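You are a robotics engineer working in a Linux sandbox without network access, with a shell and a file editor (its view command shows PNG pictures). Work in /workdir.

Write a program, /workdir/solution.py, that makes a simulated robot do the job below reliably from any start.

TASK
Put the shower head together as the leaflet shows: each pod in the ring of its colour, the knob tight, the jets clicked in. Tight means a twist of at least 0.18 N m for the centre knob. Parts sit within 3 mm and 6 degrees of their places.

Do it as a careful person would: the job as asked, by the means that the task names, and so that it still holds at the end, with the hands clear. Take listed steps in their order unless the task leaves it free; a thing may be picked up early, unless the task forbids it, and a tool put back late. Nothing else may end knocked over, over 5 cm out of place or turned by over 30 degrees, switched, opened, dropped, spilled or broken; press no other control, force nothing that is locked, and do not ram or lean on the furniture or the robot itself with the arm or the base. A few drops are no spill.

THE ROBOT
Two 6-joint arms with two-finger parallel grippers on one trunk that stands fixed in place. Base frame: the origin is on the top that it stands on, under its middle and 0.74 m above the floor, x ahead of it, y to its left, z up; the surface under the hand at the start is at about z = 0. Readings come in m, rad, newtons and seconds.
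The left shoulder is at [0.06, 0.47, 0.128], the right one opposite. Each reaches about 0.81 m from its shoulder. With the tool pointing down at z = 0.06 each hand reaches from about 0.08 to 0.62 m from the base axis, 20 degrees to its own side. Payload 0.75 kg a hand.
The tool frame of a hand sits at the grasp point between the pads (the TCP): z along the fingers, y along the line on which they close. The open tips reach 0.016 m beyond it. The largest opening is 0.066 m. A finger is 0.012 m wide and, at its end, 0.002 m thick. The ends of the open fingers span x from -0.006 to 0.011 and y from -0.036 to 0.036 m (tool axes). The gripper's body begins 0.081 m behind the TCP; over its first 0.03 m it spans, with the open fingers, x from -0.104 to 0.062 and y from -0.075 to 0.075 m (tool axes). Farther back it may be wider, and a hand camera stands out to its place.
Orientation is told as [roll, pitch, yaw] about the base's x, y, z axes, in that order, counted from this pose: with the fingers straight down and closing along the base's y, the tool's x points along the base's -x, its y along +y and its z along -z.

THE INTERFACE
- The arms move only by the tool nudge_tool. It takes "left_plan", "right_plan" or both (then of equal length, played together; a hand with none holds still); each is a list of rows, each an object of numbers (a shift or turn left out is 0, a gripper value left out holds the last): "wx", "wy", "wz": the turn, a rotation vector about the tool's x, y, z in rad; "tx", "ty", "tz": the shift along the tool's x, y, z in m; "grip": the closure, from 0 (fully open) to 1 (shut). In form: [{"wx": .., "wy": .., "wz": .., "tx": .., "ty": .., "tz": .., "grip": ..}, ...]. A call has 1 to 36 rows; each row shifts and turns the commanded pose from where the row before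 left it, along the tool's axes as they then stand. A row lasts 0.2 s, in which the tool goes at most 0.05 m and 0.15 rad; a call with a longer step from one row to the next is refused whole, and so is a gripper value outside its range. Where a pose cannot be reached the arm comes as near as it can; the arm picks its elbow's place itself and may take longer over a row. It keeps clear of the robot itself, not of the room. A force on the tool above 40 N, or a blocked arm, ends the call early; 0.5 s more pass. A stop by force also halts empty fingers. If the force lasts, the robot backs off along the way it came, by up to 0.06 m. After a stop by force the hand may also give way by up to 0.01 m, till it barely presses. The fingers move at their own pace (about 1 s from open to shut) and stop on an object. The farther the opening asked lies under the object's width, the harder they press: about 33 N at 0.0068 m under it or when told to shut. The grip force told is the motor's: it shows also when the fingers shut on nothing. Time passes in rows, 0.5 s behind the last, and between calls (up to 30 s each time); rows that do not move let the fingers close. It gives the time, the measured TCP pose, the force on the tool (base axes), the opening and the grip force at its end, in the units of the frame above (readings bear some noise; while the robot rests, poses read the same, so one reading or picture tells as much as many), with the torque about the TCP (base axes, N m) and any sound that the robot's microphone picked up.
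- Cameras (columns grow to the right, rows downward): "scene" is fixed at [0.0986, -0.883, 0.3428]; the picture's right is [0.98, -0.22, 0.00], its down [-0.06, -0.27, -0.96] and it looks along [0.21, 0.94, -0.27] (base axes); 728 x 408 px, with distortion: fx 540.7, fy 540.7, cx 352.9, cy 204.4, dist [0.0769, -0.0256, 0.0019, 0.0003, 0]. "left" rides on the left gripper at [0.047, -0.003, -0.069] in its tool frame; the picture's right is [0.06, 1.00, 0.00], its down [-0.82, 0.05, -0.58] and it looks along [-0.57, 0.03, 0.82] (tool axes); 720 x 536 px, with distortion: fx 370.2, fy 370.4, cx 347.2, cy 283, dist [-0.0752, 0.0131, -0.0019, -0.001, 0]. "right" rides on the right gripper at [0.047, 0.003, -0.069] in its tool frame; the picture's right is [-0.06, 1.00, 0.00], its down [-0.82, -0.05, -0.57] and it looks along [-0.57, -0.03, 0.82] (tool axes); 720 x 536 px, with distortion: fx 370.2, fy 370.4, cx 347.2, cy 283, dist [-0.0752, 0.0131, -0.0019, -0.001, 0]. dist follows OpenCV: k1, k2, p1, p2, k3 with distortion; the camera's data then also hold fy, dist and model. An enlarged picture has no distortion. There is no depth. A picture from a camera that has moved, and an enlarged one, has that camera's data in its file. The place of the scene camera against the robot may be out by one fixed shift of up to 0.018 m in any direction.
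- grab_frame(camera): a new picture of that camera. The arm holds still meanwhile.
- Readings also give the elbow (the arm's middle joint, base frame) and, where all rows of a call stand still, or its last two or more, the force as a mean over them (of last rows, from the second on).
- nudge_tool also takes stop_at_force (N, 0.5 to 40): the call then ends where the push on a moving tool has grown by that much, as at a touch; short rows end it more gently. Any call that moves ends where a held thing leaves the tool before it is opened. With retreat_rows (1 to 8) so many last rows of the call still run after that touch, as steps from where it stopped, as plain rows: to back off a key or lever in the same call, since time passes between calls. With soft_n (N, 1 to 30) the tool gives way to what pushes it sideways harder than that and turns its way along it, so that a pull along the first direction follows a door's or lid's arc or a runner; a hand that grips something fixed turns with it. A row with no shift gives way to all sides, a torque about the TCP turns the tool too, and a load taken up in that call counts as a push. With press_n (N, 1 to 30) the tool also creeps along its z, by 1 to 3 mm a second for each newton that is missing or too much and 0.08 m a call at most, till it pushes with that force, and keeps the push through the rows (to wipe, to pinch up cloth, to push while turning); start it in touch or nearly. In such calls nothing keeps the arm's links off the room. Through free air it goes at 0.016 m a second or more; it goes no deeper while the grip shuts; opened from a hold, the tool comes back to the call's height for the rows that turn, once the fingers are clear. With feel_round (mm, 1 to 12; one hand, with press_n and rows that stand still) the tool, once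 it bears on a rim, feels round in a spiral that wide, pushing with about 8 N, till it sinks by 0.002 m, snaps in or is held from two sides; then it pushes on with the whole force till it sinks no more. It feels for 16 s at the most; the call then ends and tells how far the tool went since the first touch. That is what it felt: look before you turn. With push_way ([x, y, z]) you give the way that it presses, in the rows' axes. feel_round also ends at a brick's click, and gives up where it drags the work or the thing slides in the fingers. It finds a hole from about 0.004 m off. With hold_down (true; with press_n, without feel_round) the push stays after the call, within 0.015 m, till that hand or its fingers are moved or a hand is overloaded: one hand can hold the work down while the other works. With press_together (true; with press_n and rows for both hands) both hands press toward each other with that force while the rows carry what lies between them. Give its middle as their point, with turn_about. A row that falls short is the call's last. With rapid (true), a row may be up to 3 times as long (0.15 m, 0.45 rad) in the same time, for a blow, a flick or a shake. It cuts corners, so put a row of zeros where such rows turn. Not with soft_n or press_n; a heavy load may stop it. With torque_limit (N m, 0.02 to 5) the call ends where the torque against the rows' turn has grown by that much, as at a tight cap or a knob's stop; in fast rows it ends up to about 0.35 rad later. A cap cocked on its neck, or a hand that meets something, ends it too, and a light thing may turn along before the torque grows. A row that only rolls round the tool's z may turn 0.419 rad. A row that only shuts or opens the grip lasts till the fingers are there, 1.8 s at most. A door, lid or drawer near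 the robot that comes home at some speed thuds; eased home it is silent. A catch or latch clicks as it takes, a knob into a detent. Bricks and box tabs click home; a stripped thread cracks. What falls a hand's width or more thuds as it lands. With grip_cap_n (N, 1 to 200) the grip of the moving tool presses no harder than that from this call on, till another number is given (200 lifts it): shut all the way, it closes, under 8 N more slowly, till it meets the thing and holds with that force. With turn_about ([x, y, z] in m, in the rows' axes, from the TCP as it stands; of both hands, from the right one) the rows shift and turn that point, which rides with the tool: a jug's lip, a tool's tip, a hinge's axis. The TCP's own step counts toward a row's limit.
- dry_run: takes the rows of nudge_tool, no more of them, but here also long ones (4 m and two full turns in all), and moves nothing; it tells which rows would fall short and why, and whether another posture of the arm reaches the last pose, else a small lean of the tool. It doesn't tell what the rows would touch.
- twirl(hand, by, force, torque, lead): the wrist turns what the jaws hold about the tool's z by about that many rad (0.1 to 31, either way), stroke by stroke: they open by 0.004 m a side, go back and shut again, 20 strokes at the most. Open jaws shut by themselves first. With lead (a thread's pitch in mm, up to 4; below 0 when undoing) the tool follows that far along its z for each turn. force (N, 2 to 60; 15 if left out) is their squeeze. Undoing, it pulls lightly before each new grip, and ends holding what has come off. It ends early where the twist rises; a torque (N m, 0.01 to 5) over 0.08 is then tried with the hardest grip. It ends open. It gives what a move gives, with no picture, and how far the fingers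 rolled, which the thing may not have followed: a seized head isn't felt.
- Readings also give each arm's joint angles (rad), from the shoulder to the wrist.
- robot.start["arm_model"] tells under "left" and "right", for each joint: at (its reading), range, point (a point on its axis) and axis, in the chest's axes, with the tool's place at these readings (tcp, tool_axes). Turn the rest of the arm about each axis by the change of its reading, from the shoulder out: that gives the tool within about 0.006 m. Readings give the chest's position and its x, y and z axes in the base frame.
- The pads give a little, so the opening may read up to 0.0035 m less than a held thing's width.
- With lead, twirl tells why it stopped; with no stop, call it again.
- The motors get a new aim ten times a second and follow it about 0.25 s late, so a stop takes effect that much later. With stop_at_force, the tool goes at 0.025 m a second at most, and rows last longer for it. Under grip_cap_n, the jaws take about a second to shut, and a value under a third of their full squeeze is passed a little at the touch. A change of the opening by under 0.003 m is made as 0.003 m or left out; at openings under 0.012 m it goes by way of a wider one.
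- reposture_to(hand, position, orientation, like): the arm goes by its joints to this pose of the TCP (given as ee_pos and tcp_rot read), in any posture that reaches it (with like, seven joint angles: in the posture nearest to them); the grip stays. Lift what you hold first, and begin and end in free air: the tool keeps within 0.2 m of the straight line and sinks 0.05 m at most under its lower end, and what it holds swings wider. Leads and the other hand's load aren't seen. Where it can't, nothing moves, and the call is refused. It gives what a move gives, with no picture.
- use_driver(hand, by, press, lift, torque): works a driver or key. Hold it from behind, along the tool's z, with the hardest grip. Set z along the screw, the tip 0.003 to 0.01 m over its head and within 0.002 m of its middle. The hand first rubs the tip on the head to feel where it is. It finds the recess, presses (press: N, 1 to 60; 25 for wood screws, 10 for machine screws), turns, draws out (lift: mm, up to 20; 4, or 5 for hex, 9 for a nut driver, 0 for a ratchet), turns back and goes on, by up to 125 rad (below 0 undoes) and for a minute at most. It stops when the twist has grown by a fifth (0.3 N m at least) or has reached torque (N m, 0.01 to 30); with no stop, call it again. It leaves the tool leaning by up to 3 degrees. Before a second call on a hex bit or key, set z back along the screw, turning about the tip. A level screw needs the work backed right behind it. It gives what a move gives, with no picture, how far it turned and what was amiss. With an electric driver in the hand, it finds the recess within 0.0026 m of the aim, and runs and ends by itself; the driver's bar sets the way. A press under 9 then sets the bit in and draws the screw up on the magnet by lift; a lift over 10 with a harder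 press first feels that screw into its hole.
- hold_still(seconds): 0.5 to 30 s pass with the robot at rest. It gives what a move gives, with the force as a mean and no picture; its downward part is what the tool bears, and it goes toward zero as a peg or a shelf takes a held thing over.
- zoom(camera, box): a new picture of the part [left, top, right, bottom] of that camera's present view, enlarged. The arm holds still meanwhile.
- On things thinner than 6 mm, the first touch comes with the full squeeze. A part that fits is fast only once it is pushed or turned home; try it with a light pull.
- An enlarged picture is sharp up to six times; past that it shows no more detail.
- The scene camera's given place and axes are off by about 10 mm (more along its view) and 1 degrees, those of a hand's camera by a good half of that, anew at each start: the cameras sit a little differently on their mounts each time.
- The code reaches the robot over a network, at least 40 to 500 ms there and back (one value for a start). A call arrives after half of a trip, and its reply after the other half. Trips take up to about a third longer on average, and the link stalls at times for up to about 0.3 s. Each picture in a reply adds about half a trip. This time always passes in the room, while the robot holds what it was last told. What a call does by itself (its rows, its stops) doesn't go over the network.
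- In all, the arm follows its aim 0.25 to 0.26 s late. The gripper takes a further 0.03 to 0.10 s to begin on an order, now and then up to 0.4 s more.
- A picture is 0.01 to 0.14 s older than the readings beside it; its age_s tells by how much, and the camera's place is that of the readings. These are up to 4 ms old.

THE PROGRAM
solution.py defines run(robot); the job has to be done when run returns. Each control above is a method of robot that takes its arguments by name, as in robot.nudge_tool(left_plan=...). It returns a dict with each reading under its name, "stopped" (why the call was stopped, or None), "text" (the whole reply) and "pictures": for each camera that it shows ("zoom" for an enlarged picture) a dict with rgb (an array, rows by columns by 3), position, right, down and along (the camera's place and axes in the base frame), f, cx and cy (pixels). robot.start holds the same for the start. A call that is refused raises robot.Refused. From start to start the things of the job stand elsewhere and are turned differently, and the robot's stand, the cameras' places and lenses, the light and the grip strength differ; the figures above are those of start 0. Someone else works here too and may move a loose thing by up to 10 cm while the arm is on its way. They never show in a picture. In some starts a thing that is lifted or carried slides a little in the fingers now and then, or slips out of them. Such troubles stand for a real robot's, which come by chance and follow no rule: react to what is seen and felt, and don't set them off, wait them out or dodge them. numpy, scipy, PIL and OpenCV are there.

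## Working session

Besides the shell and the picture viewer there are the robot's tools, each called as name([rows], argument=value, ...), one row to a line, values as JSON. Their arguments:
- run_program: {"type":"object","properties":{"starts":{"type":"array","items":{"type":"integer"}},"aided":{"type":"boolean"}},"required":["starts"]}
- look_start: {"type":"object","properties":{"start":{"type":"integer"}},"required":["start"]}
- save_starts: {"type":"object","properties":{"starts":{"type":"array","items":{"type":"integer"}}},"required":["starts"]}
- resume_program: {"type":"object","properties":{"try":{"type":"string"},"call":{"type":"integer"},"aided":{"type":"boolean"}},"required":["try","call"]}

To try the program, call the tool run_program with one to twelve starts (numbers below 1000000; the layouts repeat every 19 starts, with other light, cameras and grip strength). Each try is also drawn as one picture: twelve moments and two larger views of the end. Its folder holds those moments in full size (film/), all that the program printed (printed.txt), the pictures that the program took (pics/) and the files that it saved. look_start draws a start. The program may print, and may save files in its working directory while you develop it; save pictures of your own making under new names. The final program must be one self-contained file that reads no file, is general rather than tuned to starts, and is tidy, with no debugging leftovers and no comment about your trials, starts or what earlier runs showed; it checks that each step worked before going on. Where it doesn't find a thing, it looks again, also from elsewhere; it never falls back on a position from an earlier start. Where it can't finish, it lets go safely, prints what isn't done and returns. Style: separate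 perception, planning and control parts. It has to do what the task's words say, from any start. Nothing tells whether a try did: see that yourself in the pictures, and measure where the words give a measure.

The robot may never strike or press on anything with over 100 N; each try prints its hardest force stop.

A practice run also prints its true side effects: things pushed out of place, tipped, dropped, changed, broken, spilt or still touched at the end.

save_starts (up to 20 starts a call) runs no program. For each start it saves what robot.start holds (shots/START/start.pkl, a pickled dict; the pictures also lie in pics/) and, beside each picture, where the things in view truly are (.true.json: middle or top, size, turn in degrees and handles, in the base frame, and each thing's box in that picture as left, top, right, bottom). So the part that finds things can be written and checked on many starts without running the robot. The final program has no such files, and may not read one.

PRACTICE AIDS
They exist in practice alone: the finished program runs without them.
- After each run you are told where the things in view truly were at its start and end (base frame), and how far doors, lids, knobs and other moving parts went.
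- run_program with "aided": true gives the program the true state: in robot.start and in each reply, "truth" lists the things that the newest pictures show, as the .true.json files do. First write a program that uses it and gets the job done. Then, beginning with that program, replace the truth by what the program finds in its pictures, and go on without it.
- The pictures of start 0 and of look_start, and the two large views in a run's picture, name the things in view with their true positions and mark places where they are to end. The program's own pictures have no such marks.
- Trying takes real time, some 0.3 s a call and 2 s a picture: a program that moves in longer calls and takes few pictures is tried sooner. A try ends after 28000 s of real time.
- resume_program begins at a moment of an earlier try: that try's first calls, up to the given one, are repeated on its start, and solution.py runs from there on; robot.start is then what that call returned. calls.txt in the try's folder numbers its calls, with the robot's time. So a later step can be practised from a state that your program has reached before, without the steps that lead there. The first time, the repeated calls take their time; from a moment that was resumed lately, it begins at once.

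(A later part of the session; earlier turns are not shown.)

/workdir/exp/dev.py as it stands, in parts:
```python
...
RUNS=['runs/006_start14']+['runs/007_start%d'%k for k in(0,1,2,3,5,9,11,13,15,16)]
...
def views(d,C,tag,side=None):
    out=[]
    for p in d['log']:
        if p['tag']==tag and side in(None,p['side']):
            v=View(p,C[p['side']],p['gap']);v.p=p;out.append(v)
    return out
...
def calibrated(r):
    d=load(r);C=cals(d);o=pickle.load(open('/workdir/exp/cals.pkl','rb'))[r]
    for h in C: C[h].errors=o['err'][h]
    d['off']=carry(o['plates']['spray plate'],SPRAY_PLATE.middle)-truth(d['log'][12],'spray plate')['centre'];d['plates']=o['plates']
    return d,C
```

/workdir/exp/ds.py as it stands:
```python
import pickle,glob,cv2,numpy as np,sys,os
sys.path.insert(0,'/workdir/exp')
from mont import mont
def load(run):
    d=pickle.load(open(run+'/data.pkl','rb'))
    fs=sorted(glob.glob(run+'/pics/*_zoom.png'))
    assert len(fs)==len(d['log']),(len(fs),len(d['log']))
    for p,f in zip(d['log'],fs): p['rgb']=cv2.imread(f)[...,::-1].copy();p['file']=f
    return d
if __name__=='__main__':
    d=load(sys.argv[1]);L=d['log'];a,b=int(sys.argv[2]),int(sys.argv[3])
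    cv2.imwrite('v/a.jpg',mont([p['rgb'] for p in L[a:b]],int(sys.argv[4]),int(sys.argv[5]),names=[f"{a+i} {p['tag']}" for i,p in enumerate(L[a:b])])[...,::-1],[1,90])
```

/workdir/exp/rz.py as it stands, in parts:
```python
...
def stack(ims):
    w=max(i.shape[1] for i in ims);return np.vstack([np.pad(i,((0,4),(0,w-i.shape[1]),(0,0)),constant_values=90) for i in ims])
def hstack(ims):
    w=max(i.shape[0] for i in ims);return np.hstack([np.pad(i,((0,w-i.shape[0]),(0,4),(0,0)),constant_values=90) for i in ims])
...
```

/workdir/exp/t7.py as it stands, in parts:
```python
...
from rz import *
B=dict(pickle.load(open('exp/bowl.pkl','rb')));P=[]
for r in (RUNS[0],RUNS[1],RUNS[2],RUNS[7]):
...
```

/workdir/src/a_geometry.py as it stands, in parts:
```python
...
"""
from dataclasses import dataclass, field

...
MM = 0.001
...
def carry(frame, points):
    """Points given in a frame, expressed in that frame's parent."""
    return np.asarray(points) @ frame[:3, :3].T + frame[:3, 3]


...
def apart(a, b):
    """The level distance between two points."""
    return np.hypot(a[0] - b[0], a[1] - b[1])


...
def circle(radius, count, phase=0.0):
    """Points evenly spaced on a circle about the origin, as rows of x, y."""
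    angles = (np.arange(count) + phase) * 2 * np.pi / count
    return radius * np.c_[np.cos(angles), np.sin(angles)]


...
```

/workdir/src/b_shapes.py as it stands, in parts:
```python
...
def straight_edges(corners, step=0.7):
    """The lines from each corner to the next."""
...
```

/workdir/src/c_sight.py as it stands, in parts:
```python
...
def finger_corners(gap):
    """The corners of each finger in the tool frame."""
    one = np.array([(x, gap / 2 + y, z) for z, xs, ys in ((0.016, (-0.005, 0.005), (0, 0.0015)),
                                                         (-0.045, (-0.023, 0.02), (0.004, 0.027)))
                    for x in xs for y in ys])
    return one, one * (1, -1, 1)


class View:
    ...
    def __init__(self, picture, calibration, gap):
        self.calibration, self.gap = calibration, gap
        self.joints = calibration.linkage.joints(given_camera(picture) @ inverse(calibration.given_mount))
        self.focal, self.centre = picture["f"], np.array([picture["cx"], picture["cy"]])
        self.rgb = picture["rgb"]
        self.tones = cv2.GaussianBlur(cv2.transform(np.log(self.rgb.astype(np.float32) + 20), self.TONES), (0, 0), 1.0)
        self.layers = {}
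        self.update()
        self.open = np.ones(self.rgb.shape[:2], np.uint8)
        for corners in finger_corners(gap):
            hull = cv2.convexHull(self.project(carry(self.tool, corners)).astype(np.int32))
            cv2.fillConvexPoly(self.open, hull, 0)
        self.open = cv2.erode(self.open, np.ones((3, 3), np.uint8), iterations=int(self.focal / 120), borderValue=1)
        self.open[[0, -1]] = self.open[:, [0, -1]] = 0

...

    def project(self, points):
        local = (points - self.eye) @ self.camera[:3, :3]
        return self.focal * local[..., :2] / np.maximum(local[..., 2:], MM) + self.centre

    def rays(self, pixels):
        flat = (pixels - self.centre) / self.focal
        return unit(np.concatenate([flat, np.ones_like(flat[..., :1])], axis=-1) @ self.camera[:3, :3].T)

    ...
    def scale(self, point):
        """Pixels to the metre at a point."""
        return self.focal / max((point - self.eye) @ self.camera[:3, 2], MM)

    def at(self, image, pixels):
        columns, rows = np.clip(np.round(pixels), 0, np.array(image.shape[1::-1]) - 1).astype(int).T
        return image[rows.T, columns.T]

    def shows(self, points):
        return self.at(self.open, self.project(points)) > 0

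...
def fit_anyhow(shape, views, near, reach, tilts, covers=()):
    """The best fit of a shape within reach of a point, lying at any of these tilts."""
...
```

View /workdir/v/a.jpg

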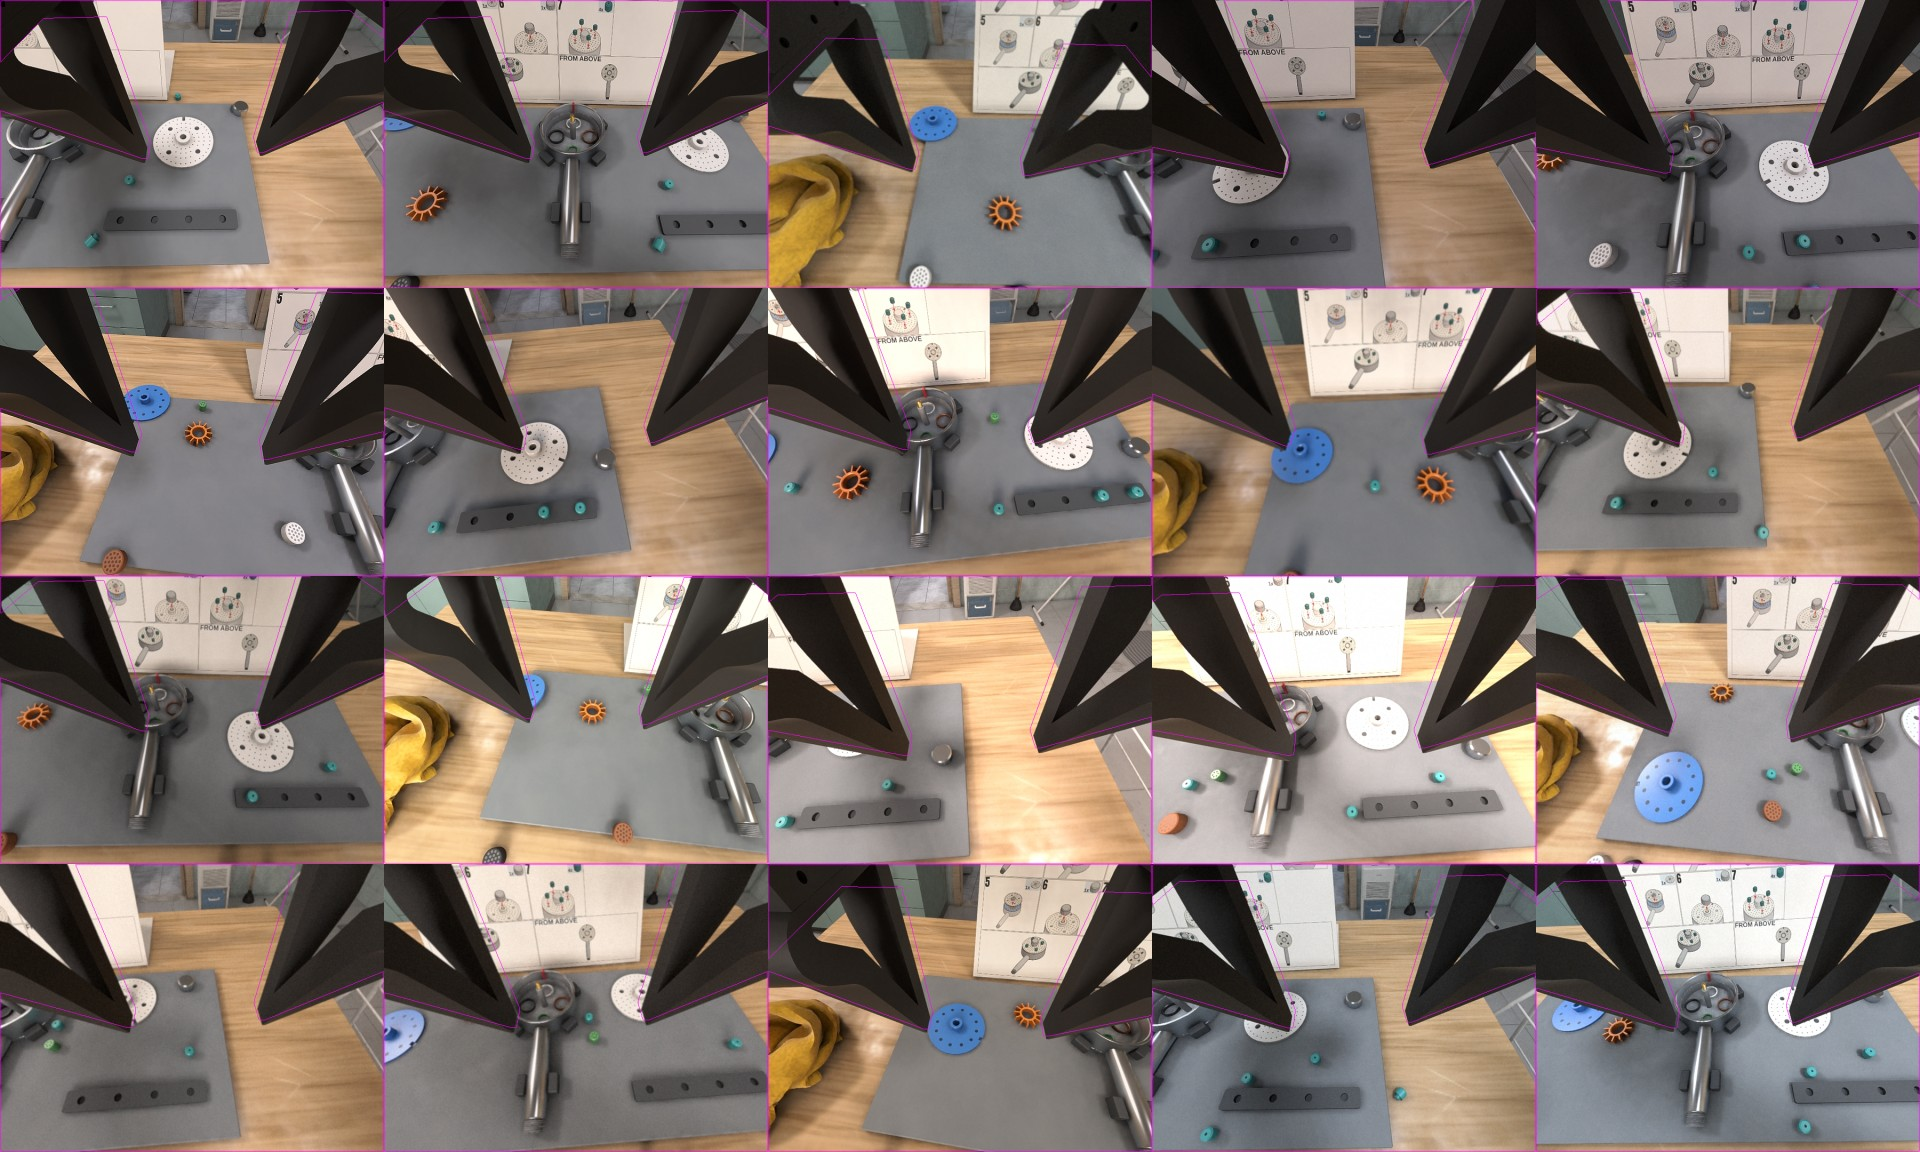

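```bash
cd /workdir && python3 - <<'EOF'
s=open('src/c_sight.py').read()
s=s.replace("(-0.045, (-0.023, 0.02), (0.004, 0.027)))","(-0.06, (-0.028, 0.023), (0.005, 0.032)))")
s=s.replace('''    def project(self, points):''','''    def cropped(self, point, radius):
        """The part of the picture round a point."""
        reach = int(radius * self.scale(point))
        corner = np.clip(self.project(point).astype(int) - reach, 0, np.array(self.open.shape[::-1]) - 8)
        window = np.s_[corner[1]:corner[1] + 2 * reach, corner[0]:corner[0] + 2 * reach]
        part = copy.copy(self)
        part.centre, part.layers = self.centre - corner, {}
        part.tones, part.open = self.tones[window].copy(), np.pad(self.open[window][1:-1, 1:-1], 1)
        return part

    def project(self, points):''')
s=s.replace("""        self.rgb = picture["rgb"]
        self.tones = cv2.GaussianBlur(cv2.transform(np.log(self.rgb.astype(np.float32) + 20), self.TONES), (0, 0), 1.0)""","""        tones = cv2.transform(np.log(picture["rgb"].astype(np.float32) + 20), self.TONES)
        self.tones = cv2.GaussianBlur(tones, (0, 0), 1.0)""").replace("np.ones(self.rgb.shape[:2], np.uint8)","np.ones(tones.shape[:2], np.uint8)")
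open('src/c_sight.py','w').write(s)
s=open('src/a_geometry.py').read()
s=s.replace("from dataclasses","import copy\nfrom dataclasses")
open('src/a_geometry.py','w').write(s)
s=open('exp/dev.py').read()
s=s.replace("v.p=p;","v.p=p;v.rgb=p['rgb'];")
open('exp/dev.py','w').write(s)
EOF
cat > src/e_search.py <<'EOF'


# =============================================================================
# Perception: telling the parts apart, and searching the table for them
# =============================================================================

WORK_AREA = np.array([(0.10, -0.54), (0.56, 0.40)])
ANY_TILT = (0, 30, 60, 90, 120, 150, 180)


@dataclass(frozen=True)
class Kind:
    """A sort of part.  `hue` is its redness and yellowness; `shade` is 1 for white and -1 for black."""

    name: str
    shape: Shape
    hue: tuple
    hue_range: float
    shade: int = 0
    tilts: tuple = ANY_TILT

    def hue_likeness(self, tones):
        return np.exp(-(np.linalg.norm(tones[..., 1:] - self.hue, axis=-1) / self.hue_range) ** 4)

    def likeness(self, tones, background):
        """How much tones look like this kind, standing out from their background."""
        difference = tones - background
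        likeness = self.hue_likeness(tones) * np.minimum(np.linalg.norm(difference, axis=-1) / 0.25, 1)
        return likeness * np.clip(1 + (self.shade * difference[..., 0] - 0.05) / 0.15 * abs(self.shade), 0, 1)


GREY = (0.04, 0.03)
BODY = Kind("shower head body", BOWL, GREY, 0.2, tilts=(0,))
FLOW_LIMITER = Kind("flow limiter", LIMITER, (-0.42, 0.2), 0.27)
MINERAL_POD = Kind("white pod", POD, GREY, 0.17, shade=1)
CARBON_POD = Kind("black pod", POD, GREY, 0.17, shade=-1)
CLAY_POD = Kind("brown pod", POD, (0.52, 0.46), 0.24)
CHANNEL = Kind("channel plate", CHANNEL_PLATE, (-0.5, -0.62), 0.4, tilts=(0, 12))
MASSAGE_ROTOR = Kind("rotor", ROTOR, (0.56, 0.8), 0.32, tilts=(0, 15, 30))
SPRAY = Kind("spray plate", SPRAY_PLATE, GREY, 0.17, shade=1, tilts=(0, 12))
CENTRE_KNOB = Kind("centre knob", KNOB, GREY, 0.2)
JET_NOZZLE = Kind("jet", JET, (-0.68, -0.25), 0.33)


def background_of(view, radius):
    """The tones that the picture would have without things of this radius."""
    height, width = view.open.shape
    shrink = max(radius * view.focal / view.eye[2] / 3, 1)
    small = cv2.resize(view.tones, None, fx=1 / shrink, fy=1 / shrink, interpolation=cv2.INTER_AREA)
    hidden = cv2.resize(view.open, small.shape[1::-1], interpolation=cv2.INTER_NEAREST) == 0
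    small[hidden] = np.median(small[~hidden], axis=0)
    offset = np.array([-3, 1.5, 1.5], np.float32)
    coded = cv2.medianBlur(np.clip((small + offset) * 80, 0, 255).astype(np.uint8), 19)
    return cv2.resize(coded.astype(np.float32) / 80 - offset, (width, height))


def likely_places(kind, views, count, taken=lambda points: False):
    """Where on the table the views show patches of this kind's colour and size, the likeliest first."""
    radius = kind.shape.radius
    cell = min(radius / 4, 4 * MM)
    xs, ys = (np.arange(low, high, cell) for low, high in WORK_AREA.T)
    points = np.stack(np.meshgrid(xs, ys, [kind.shape.height / 2 + BOARD_TOP * 0.7]), axis=-1)[:, :, 0]
    free = ~np.broadcast_to(taken(points), points.shape[:2])
    total, weight = np.zeros((2, *free.shape))
    for view in views:
        pixels = view.project(points).astype(np.float32)
        seen = cv2.remap(view.open, pixels, None, cv2.INTER_NEAREST) * free * -view.rays(pixels)[..., 2] ** 3
        likeness = kind.likeness(view.tones, background_of(view, radius)).astype(np.float32)
        likeness = cv2.remap(likeness, pixels, None, cv2.INTER_LINEAR) * seen
        total += ndimage.gaussian_filter(likeness, 0.5 * radius / cell) - ndimage.gaussian_filter(likeness, 1.5 * radius / cell)
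        weight += ndimage.gaussian_filter(seen, 0.5 * radius / cell)
    score = total / (weight + 0.5)
    peaks = (score == ndimage.maximum_filter(score, int(2 * radius / cell) + 1)) & (score > 0.05)
    return points[peaks][np.argsort(-score[peaks])[:count]]


def colour_match(kind, body, views):
    """How much the picture within a fitted body looks like this kind, from 0 to 1."""
    shape = body.shape
    inside = carry(body.frame, np.vstack([np.c_[circle(radius * 0.85, 8), np.full(8, height)] for radius, height in shape.walls[::2]]))
    around = body.middle + np.c_[circle(shape.radius * 2.2, 16), np.zeros(16)]
    shares = []
    for view in views:
        if view.shows(inside).any() and view.shows(around).any():
            tones = view.at(view.tones, view.project(inside[view.shows(inside)]))
            background = np.median(view.at(view.tones, view.project(around[view.shows(around)])), axis=0)
            shares.append(kind.likeness(tones, background).mean())
    return np.mean(shares) if shares else 0.0


def candidates(kind, views, count, taken):
    """Rough fits at the likely places, the most convincing first."""
    fits = []
    reach = max(kind.shape.radius * 0.6, 12 * MM)
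    for place in likely_places(kind, views, count, taken):
        showing = sorted((view for view in views if view.shows(place[None])[0]), key=lambda view: -view.scale(place))
        near = [view.cropped(place, 2.5 * kind.shape.radius + reach) for view in showing[:3]]
        if near:
            body = fit_anyhow(kind.shape, near, place, reach, kind.tilts)
            body.parts = body.score, colour_match(kind, body, near)
            body.score *= np.sqrt(colour_match(kind, body, near))
            fits.append(body)
    return sorted(fits, key=lambda body: -body.score)
EOF
cat > exp/t9.py <<'EOF'
from dev import *
K={'shower head body':BODY,'spray plate':SPRAY,'channel plate':CHANNEL,'clay bead pod':CLAY_POD,'mineral bead pod':MINERAL_POD,'carbon bead pod':CARBON_POD,'flow limiter':FLOW_LIMITER,'jet nozzle':JET_NOZZLE,'centre knob':CENTRE_KNOB,'massage rotor':MASSAGE_ROTOR}
for r in RUNS:
    d,C=calibrated(r);S=views(d,C,'survey');T=[t for v in S for t in v.p['truth']];line=r[9:];t0=time.time()
    for name,kind in K.items():
        tt=[np.array(t['centre'])+([.061,0,0] if kind is BODY else 0) for t in T if t['name']==name]
        P=likely_places(kind,S,10)
        line+=' %s:'%name[:4]+''.join('X' if min(apart(p,t+d['off']) for t in tt)<max(0.016,kind.shape.radius*.6) else '.' for p in P)
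    print(line,'%.0fs'%(time.time()-t0))
EOF
python3 exp/t9.py
```

```text
start14 show:.......... spra:X....... chan:X clay:X..... mine:X......... carb:X......... flow:X.. jet :XXXX cent:......X... mass:......... 5s
start0 show:......... spra:X....... chan:X clay:X........ mine:X......... carb:X......... flow:X. jet :XXXX cent:.......... mass:X...... 4s
start1 show:...... spra:X..... chan:X clay:X....... mine:X......... carb:X......... flow:X. jet :XXXX cent:.X........ mass:X...... 4s
start2 show:....... spra:X.... chan:X clay:X...... mine:X......... carb:X......... flow:X. jet :XXXX...... cent:...X...... mass:X....... 4s
start3 show:.......... spra:X......... chan:X clay:X......... mine:X......... carb:X......... flow:X. jet :XXXX. cent:.......... mass:XX.. 4s
start5 show:........ spra:X....... chan:X clay:X......... mine:X......... carb:..X....... flow:X. jet :XXXX...... cent:.......... mass:..X....... 4s
start9 show:........ spra:X..... chan:X clay:X.... mine:X......... carb:X......... flow:X. jet :XXXX cent:..X....... mass:X.... 4s
start11 show:.......... spra:X....... chan:X clay:X.. mine:X......... carb:X......... flow:X. jet :XXXX cent:..X....... mass:X..... 4s
start13 show:......... spra:X...... chan:X clay:X......... mine:X......... carb:...X...... flow:X.. jet :XXXX cent:.......X.. mass:X......... 4s
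start15 show:......... spra:X....... chan:X clay:X......... mine:X......... carb:.X........ flow:X. jet :XXXX.. cent:.X........ mass:........ 5s
start16 show:....... spra:X...... chan:X clay:X......... mine:X......... carb:.X........ flow:X. jet :XXXX cent:.........X mass:...... 5s
```

```bash
cd /workdir && cat > exp/t10.py <<'EOF'
from dev import *
from rz import hstack,stack
B=dict(pickle.load(open('exp/bowl.pkl','rb')));P=[]
for r in (RUNS[0],RUNS[1],RUNS[2],RUNS[7]):
    d,C=calibrated(r);F=B[d['log'][20]['file']];P+=[(v,F) for v in views(d,C,'survey','right')+views(d,C,'bowl')]
def plan(h):
    X,Y=np.meshgrid(np.arange(-210,110,.5)*MM,np.arange(90,-350,-.5)*MM);out=[]
    for v,F in P:
        u=v.project(carry(F,np.stack([X,Y,X*0+h*MM],-1))).astype(np.float32)
        im=cv2.remap(v.rgb,u,None,1).astype(np.float32);im[cv2.remap(v.open,u,None,0)==0]=np.nan;out.append(im)
    M=np.ascontiguousarray(np.nan_to_num(np.nanmedian(out,0)).astype(np.uint8)[...,::-1])
    for x in range(-200,110,20): cv2.putText(M,str(x),((x+210)*2-8,12),0,.33,(0,255,255));M[14::8,(x+210)*2]=(0,255,255)
    for y in range(-340,90,20): cv2.putText(M,str(y),(0,(90-y)*2),0,.33,(0,255,255));M[(90-y)*2,::8]=(0,255,255)
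    return M
import warnings;warnings.simplefilter('ignore')
cv2.imwrite('v/a.jpg',hstack([plan(0),plan(6),plan(18)]))
import json
for k in range(19):
    T=json.load(open(glob.glob('shots/%d/pics/*scene.true.json'%k)[0]));T=T if isinstance(T,list) else T.get('things',T)
    print([ (t['centre'],t['size'],t['yaw']) for t in T if 'leaflet' in t['name']],end=' ')
EOF
python3 exp/t10.py
```

```text
[([0.618, -0.173, 0.133], [0.42, 0.193, 0.265], -88.0)] [] [([0.613, -0.143, 0.133], [0.42, 0.193, 0.265], -91.0)] [([0.617, -0.031, 0.133], [0.42, 0.193, 0.265], -90.0)] [([0.631, -0.079, 0.133], [0.42, 0.193, 0.265], -89.0)] [([0.614, -0.049, 0.133], [0.42, 0.193, 0.265], -88.0)] [([0.634, -0.027, 0.133], [0.42, 0.193, 0.265], -91.0)] [([0.63, -0.05, 0.133], [0.42, 0.193, 0.265], -89.0)] [([0.613, -0.158, 0.133], [0.42, 0.193, 0.265], -91.0)] [([0.619, -0.114, 0.133], [0.42, 0.193, 0.265], -87.0)] [([0.62, -0.07, 0.133], [0.42, 0.193, 0.265], -90.0)] [([0.616, -0.028, 0.133], [0.42, 0.193, 0.265], -88.0)] [([0.625, -0.089, 0.133], [0.42, 0.193, 0.265], -87.0)] [([0.633, -0.118, 0.133], [0.42, 0.193, 0.265], -89.0)] [([0.61, -0.091, 0.133], [0.42, 0.193, 0.265], -91.0)] [([0.618, -0.127, 0.133], [0.42, 0.193, 0.265], -87.0)] [([0.625, -0.099, 0.133], [0.42, 0.193, 0.265], -90.0)] [([0.629, -0.064, 0.133], [0.42, 0.193, 0.265], -89.0)] [([0.625, -0.139, 0.133], [0.42, 0.193, 0.265], -87.0)] 
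```

View /workdir/v/a.jpg

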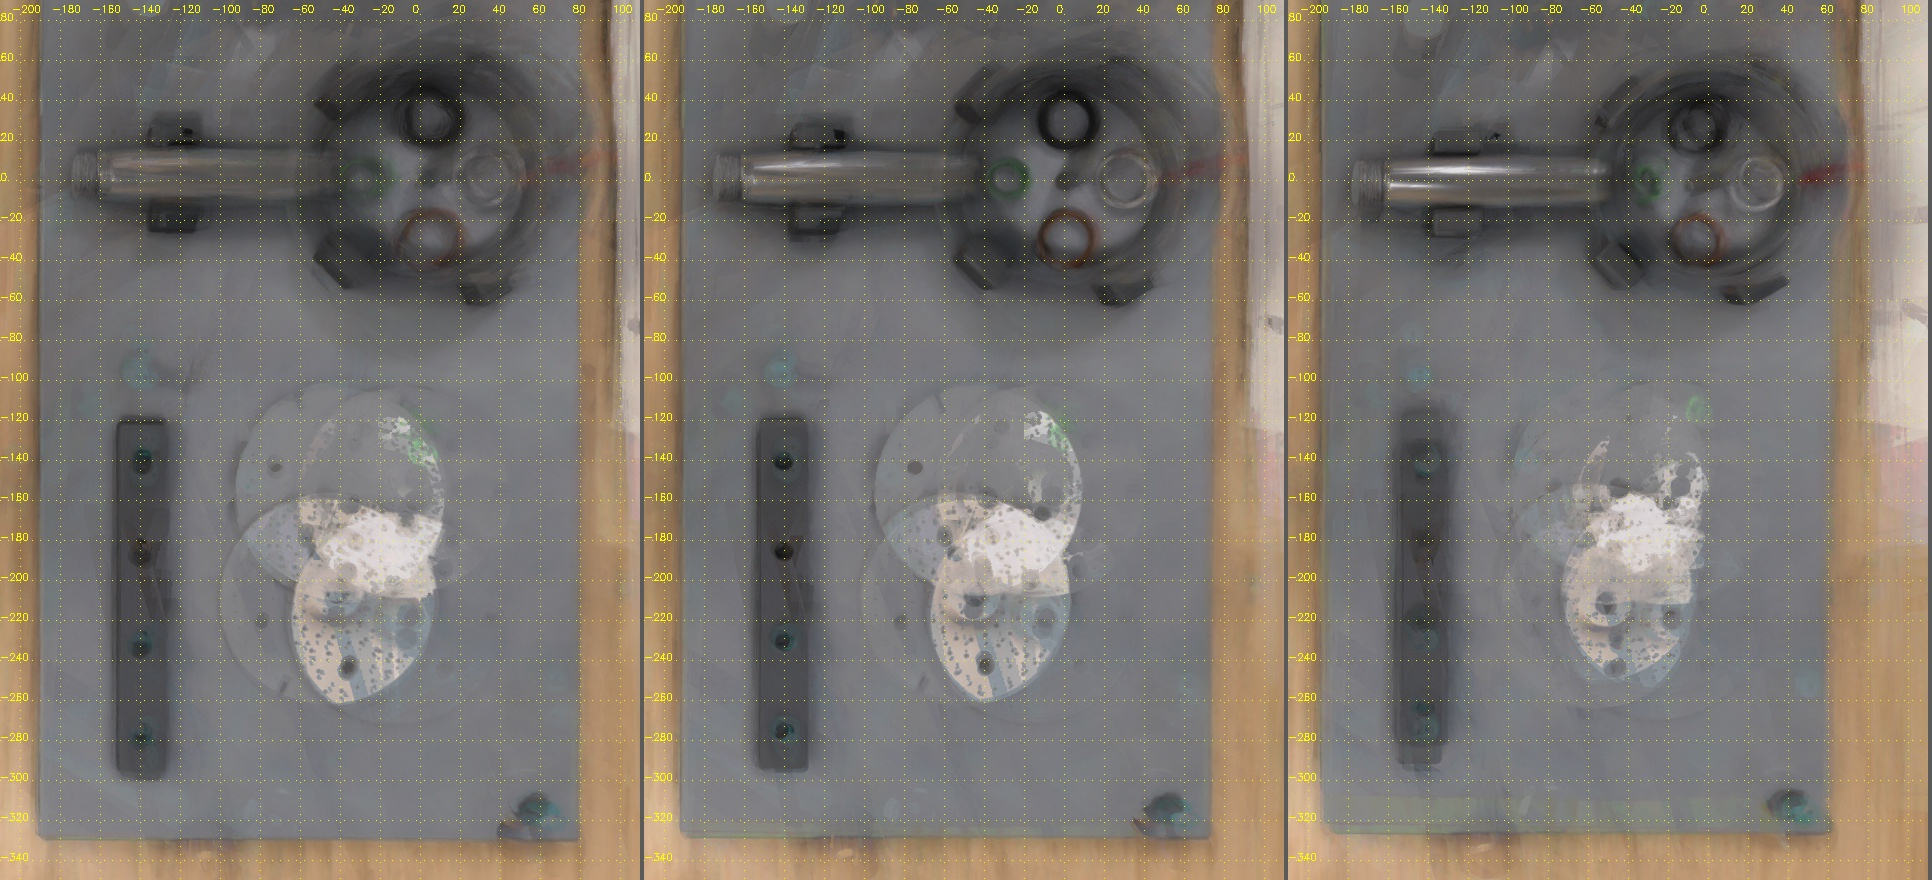

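```bash
cd /workdir
cat > exp/t11.py <<'EOF'
from dev import *
from rz import hstack,stack
rows=[];cur=[]
for r in RUNS[:6]:
    d,C=calibrated(r)
    for h,tag in(('right','spray plate'),('left','channel plate')):
        v=views(d,C,tag)[1]
        for s in(1,-1):
            F=v.tool;c=v.project(carry(F,np.array([0,s*.034,.011])));k=300/(0.022*v.scale(F[:3,3]));M=np.array([[k,0,150-k*c[0]],[0,k,150-k*c[1]]])
            im=cv2.warpAffine(v.rgb,M,(300,300),flags=cv2.INTER_CUBIC);im=(255*(im/255)**.5).astype(np.uint8)
            E=straight_edges([(-4.75-3,s*33.87,6),(-4.75,s*33,16),(4.75,s*33,16),(4.75+2.4,s*33.87,6)],1)+straight_edges([(4.75,s*33,16),(4.75,s*34.3,16),(4.75+2.4,s*38.5,6)],1)
            for u in v.project(carry(F,E.points)): cv2.circle(im,tuple(int(a) for a in M@np.r_[u,1]),2,(0,255,0),-1)
            cur.append(np.ascontiguousarray(im[::-1,::-1,::-1]))
cv2.imwrite('v/a.jpg',stack([hstack(cur[i:i+6]) for i in range(0,24,6)]))
EOF
python3 exp/t11.py
```

```text
(no output)
```

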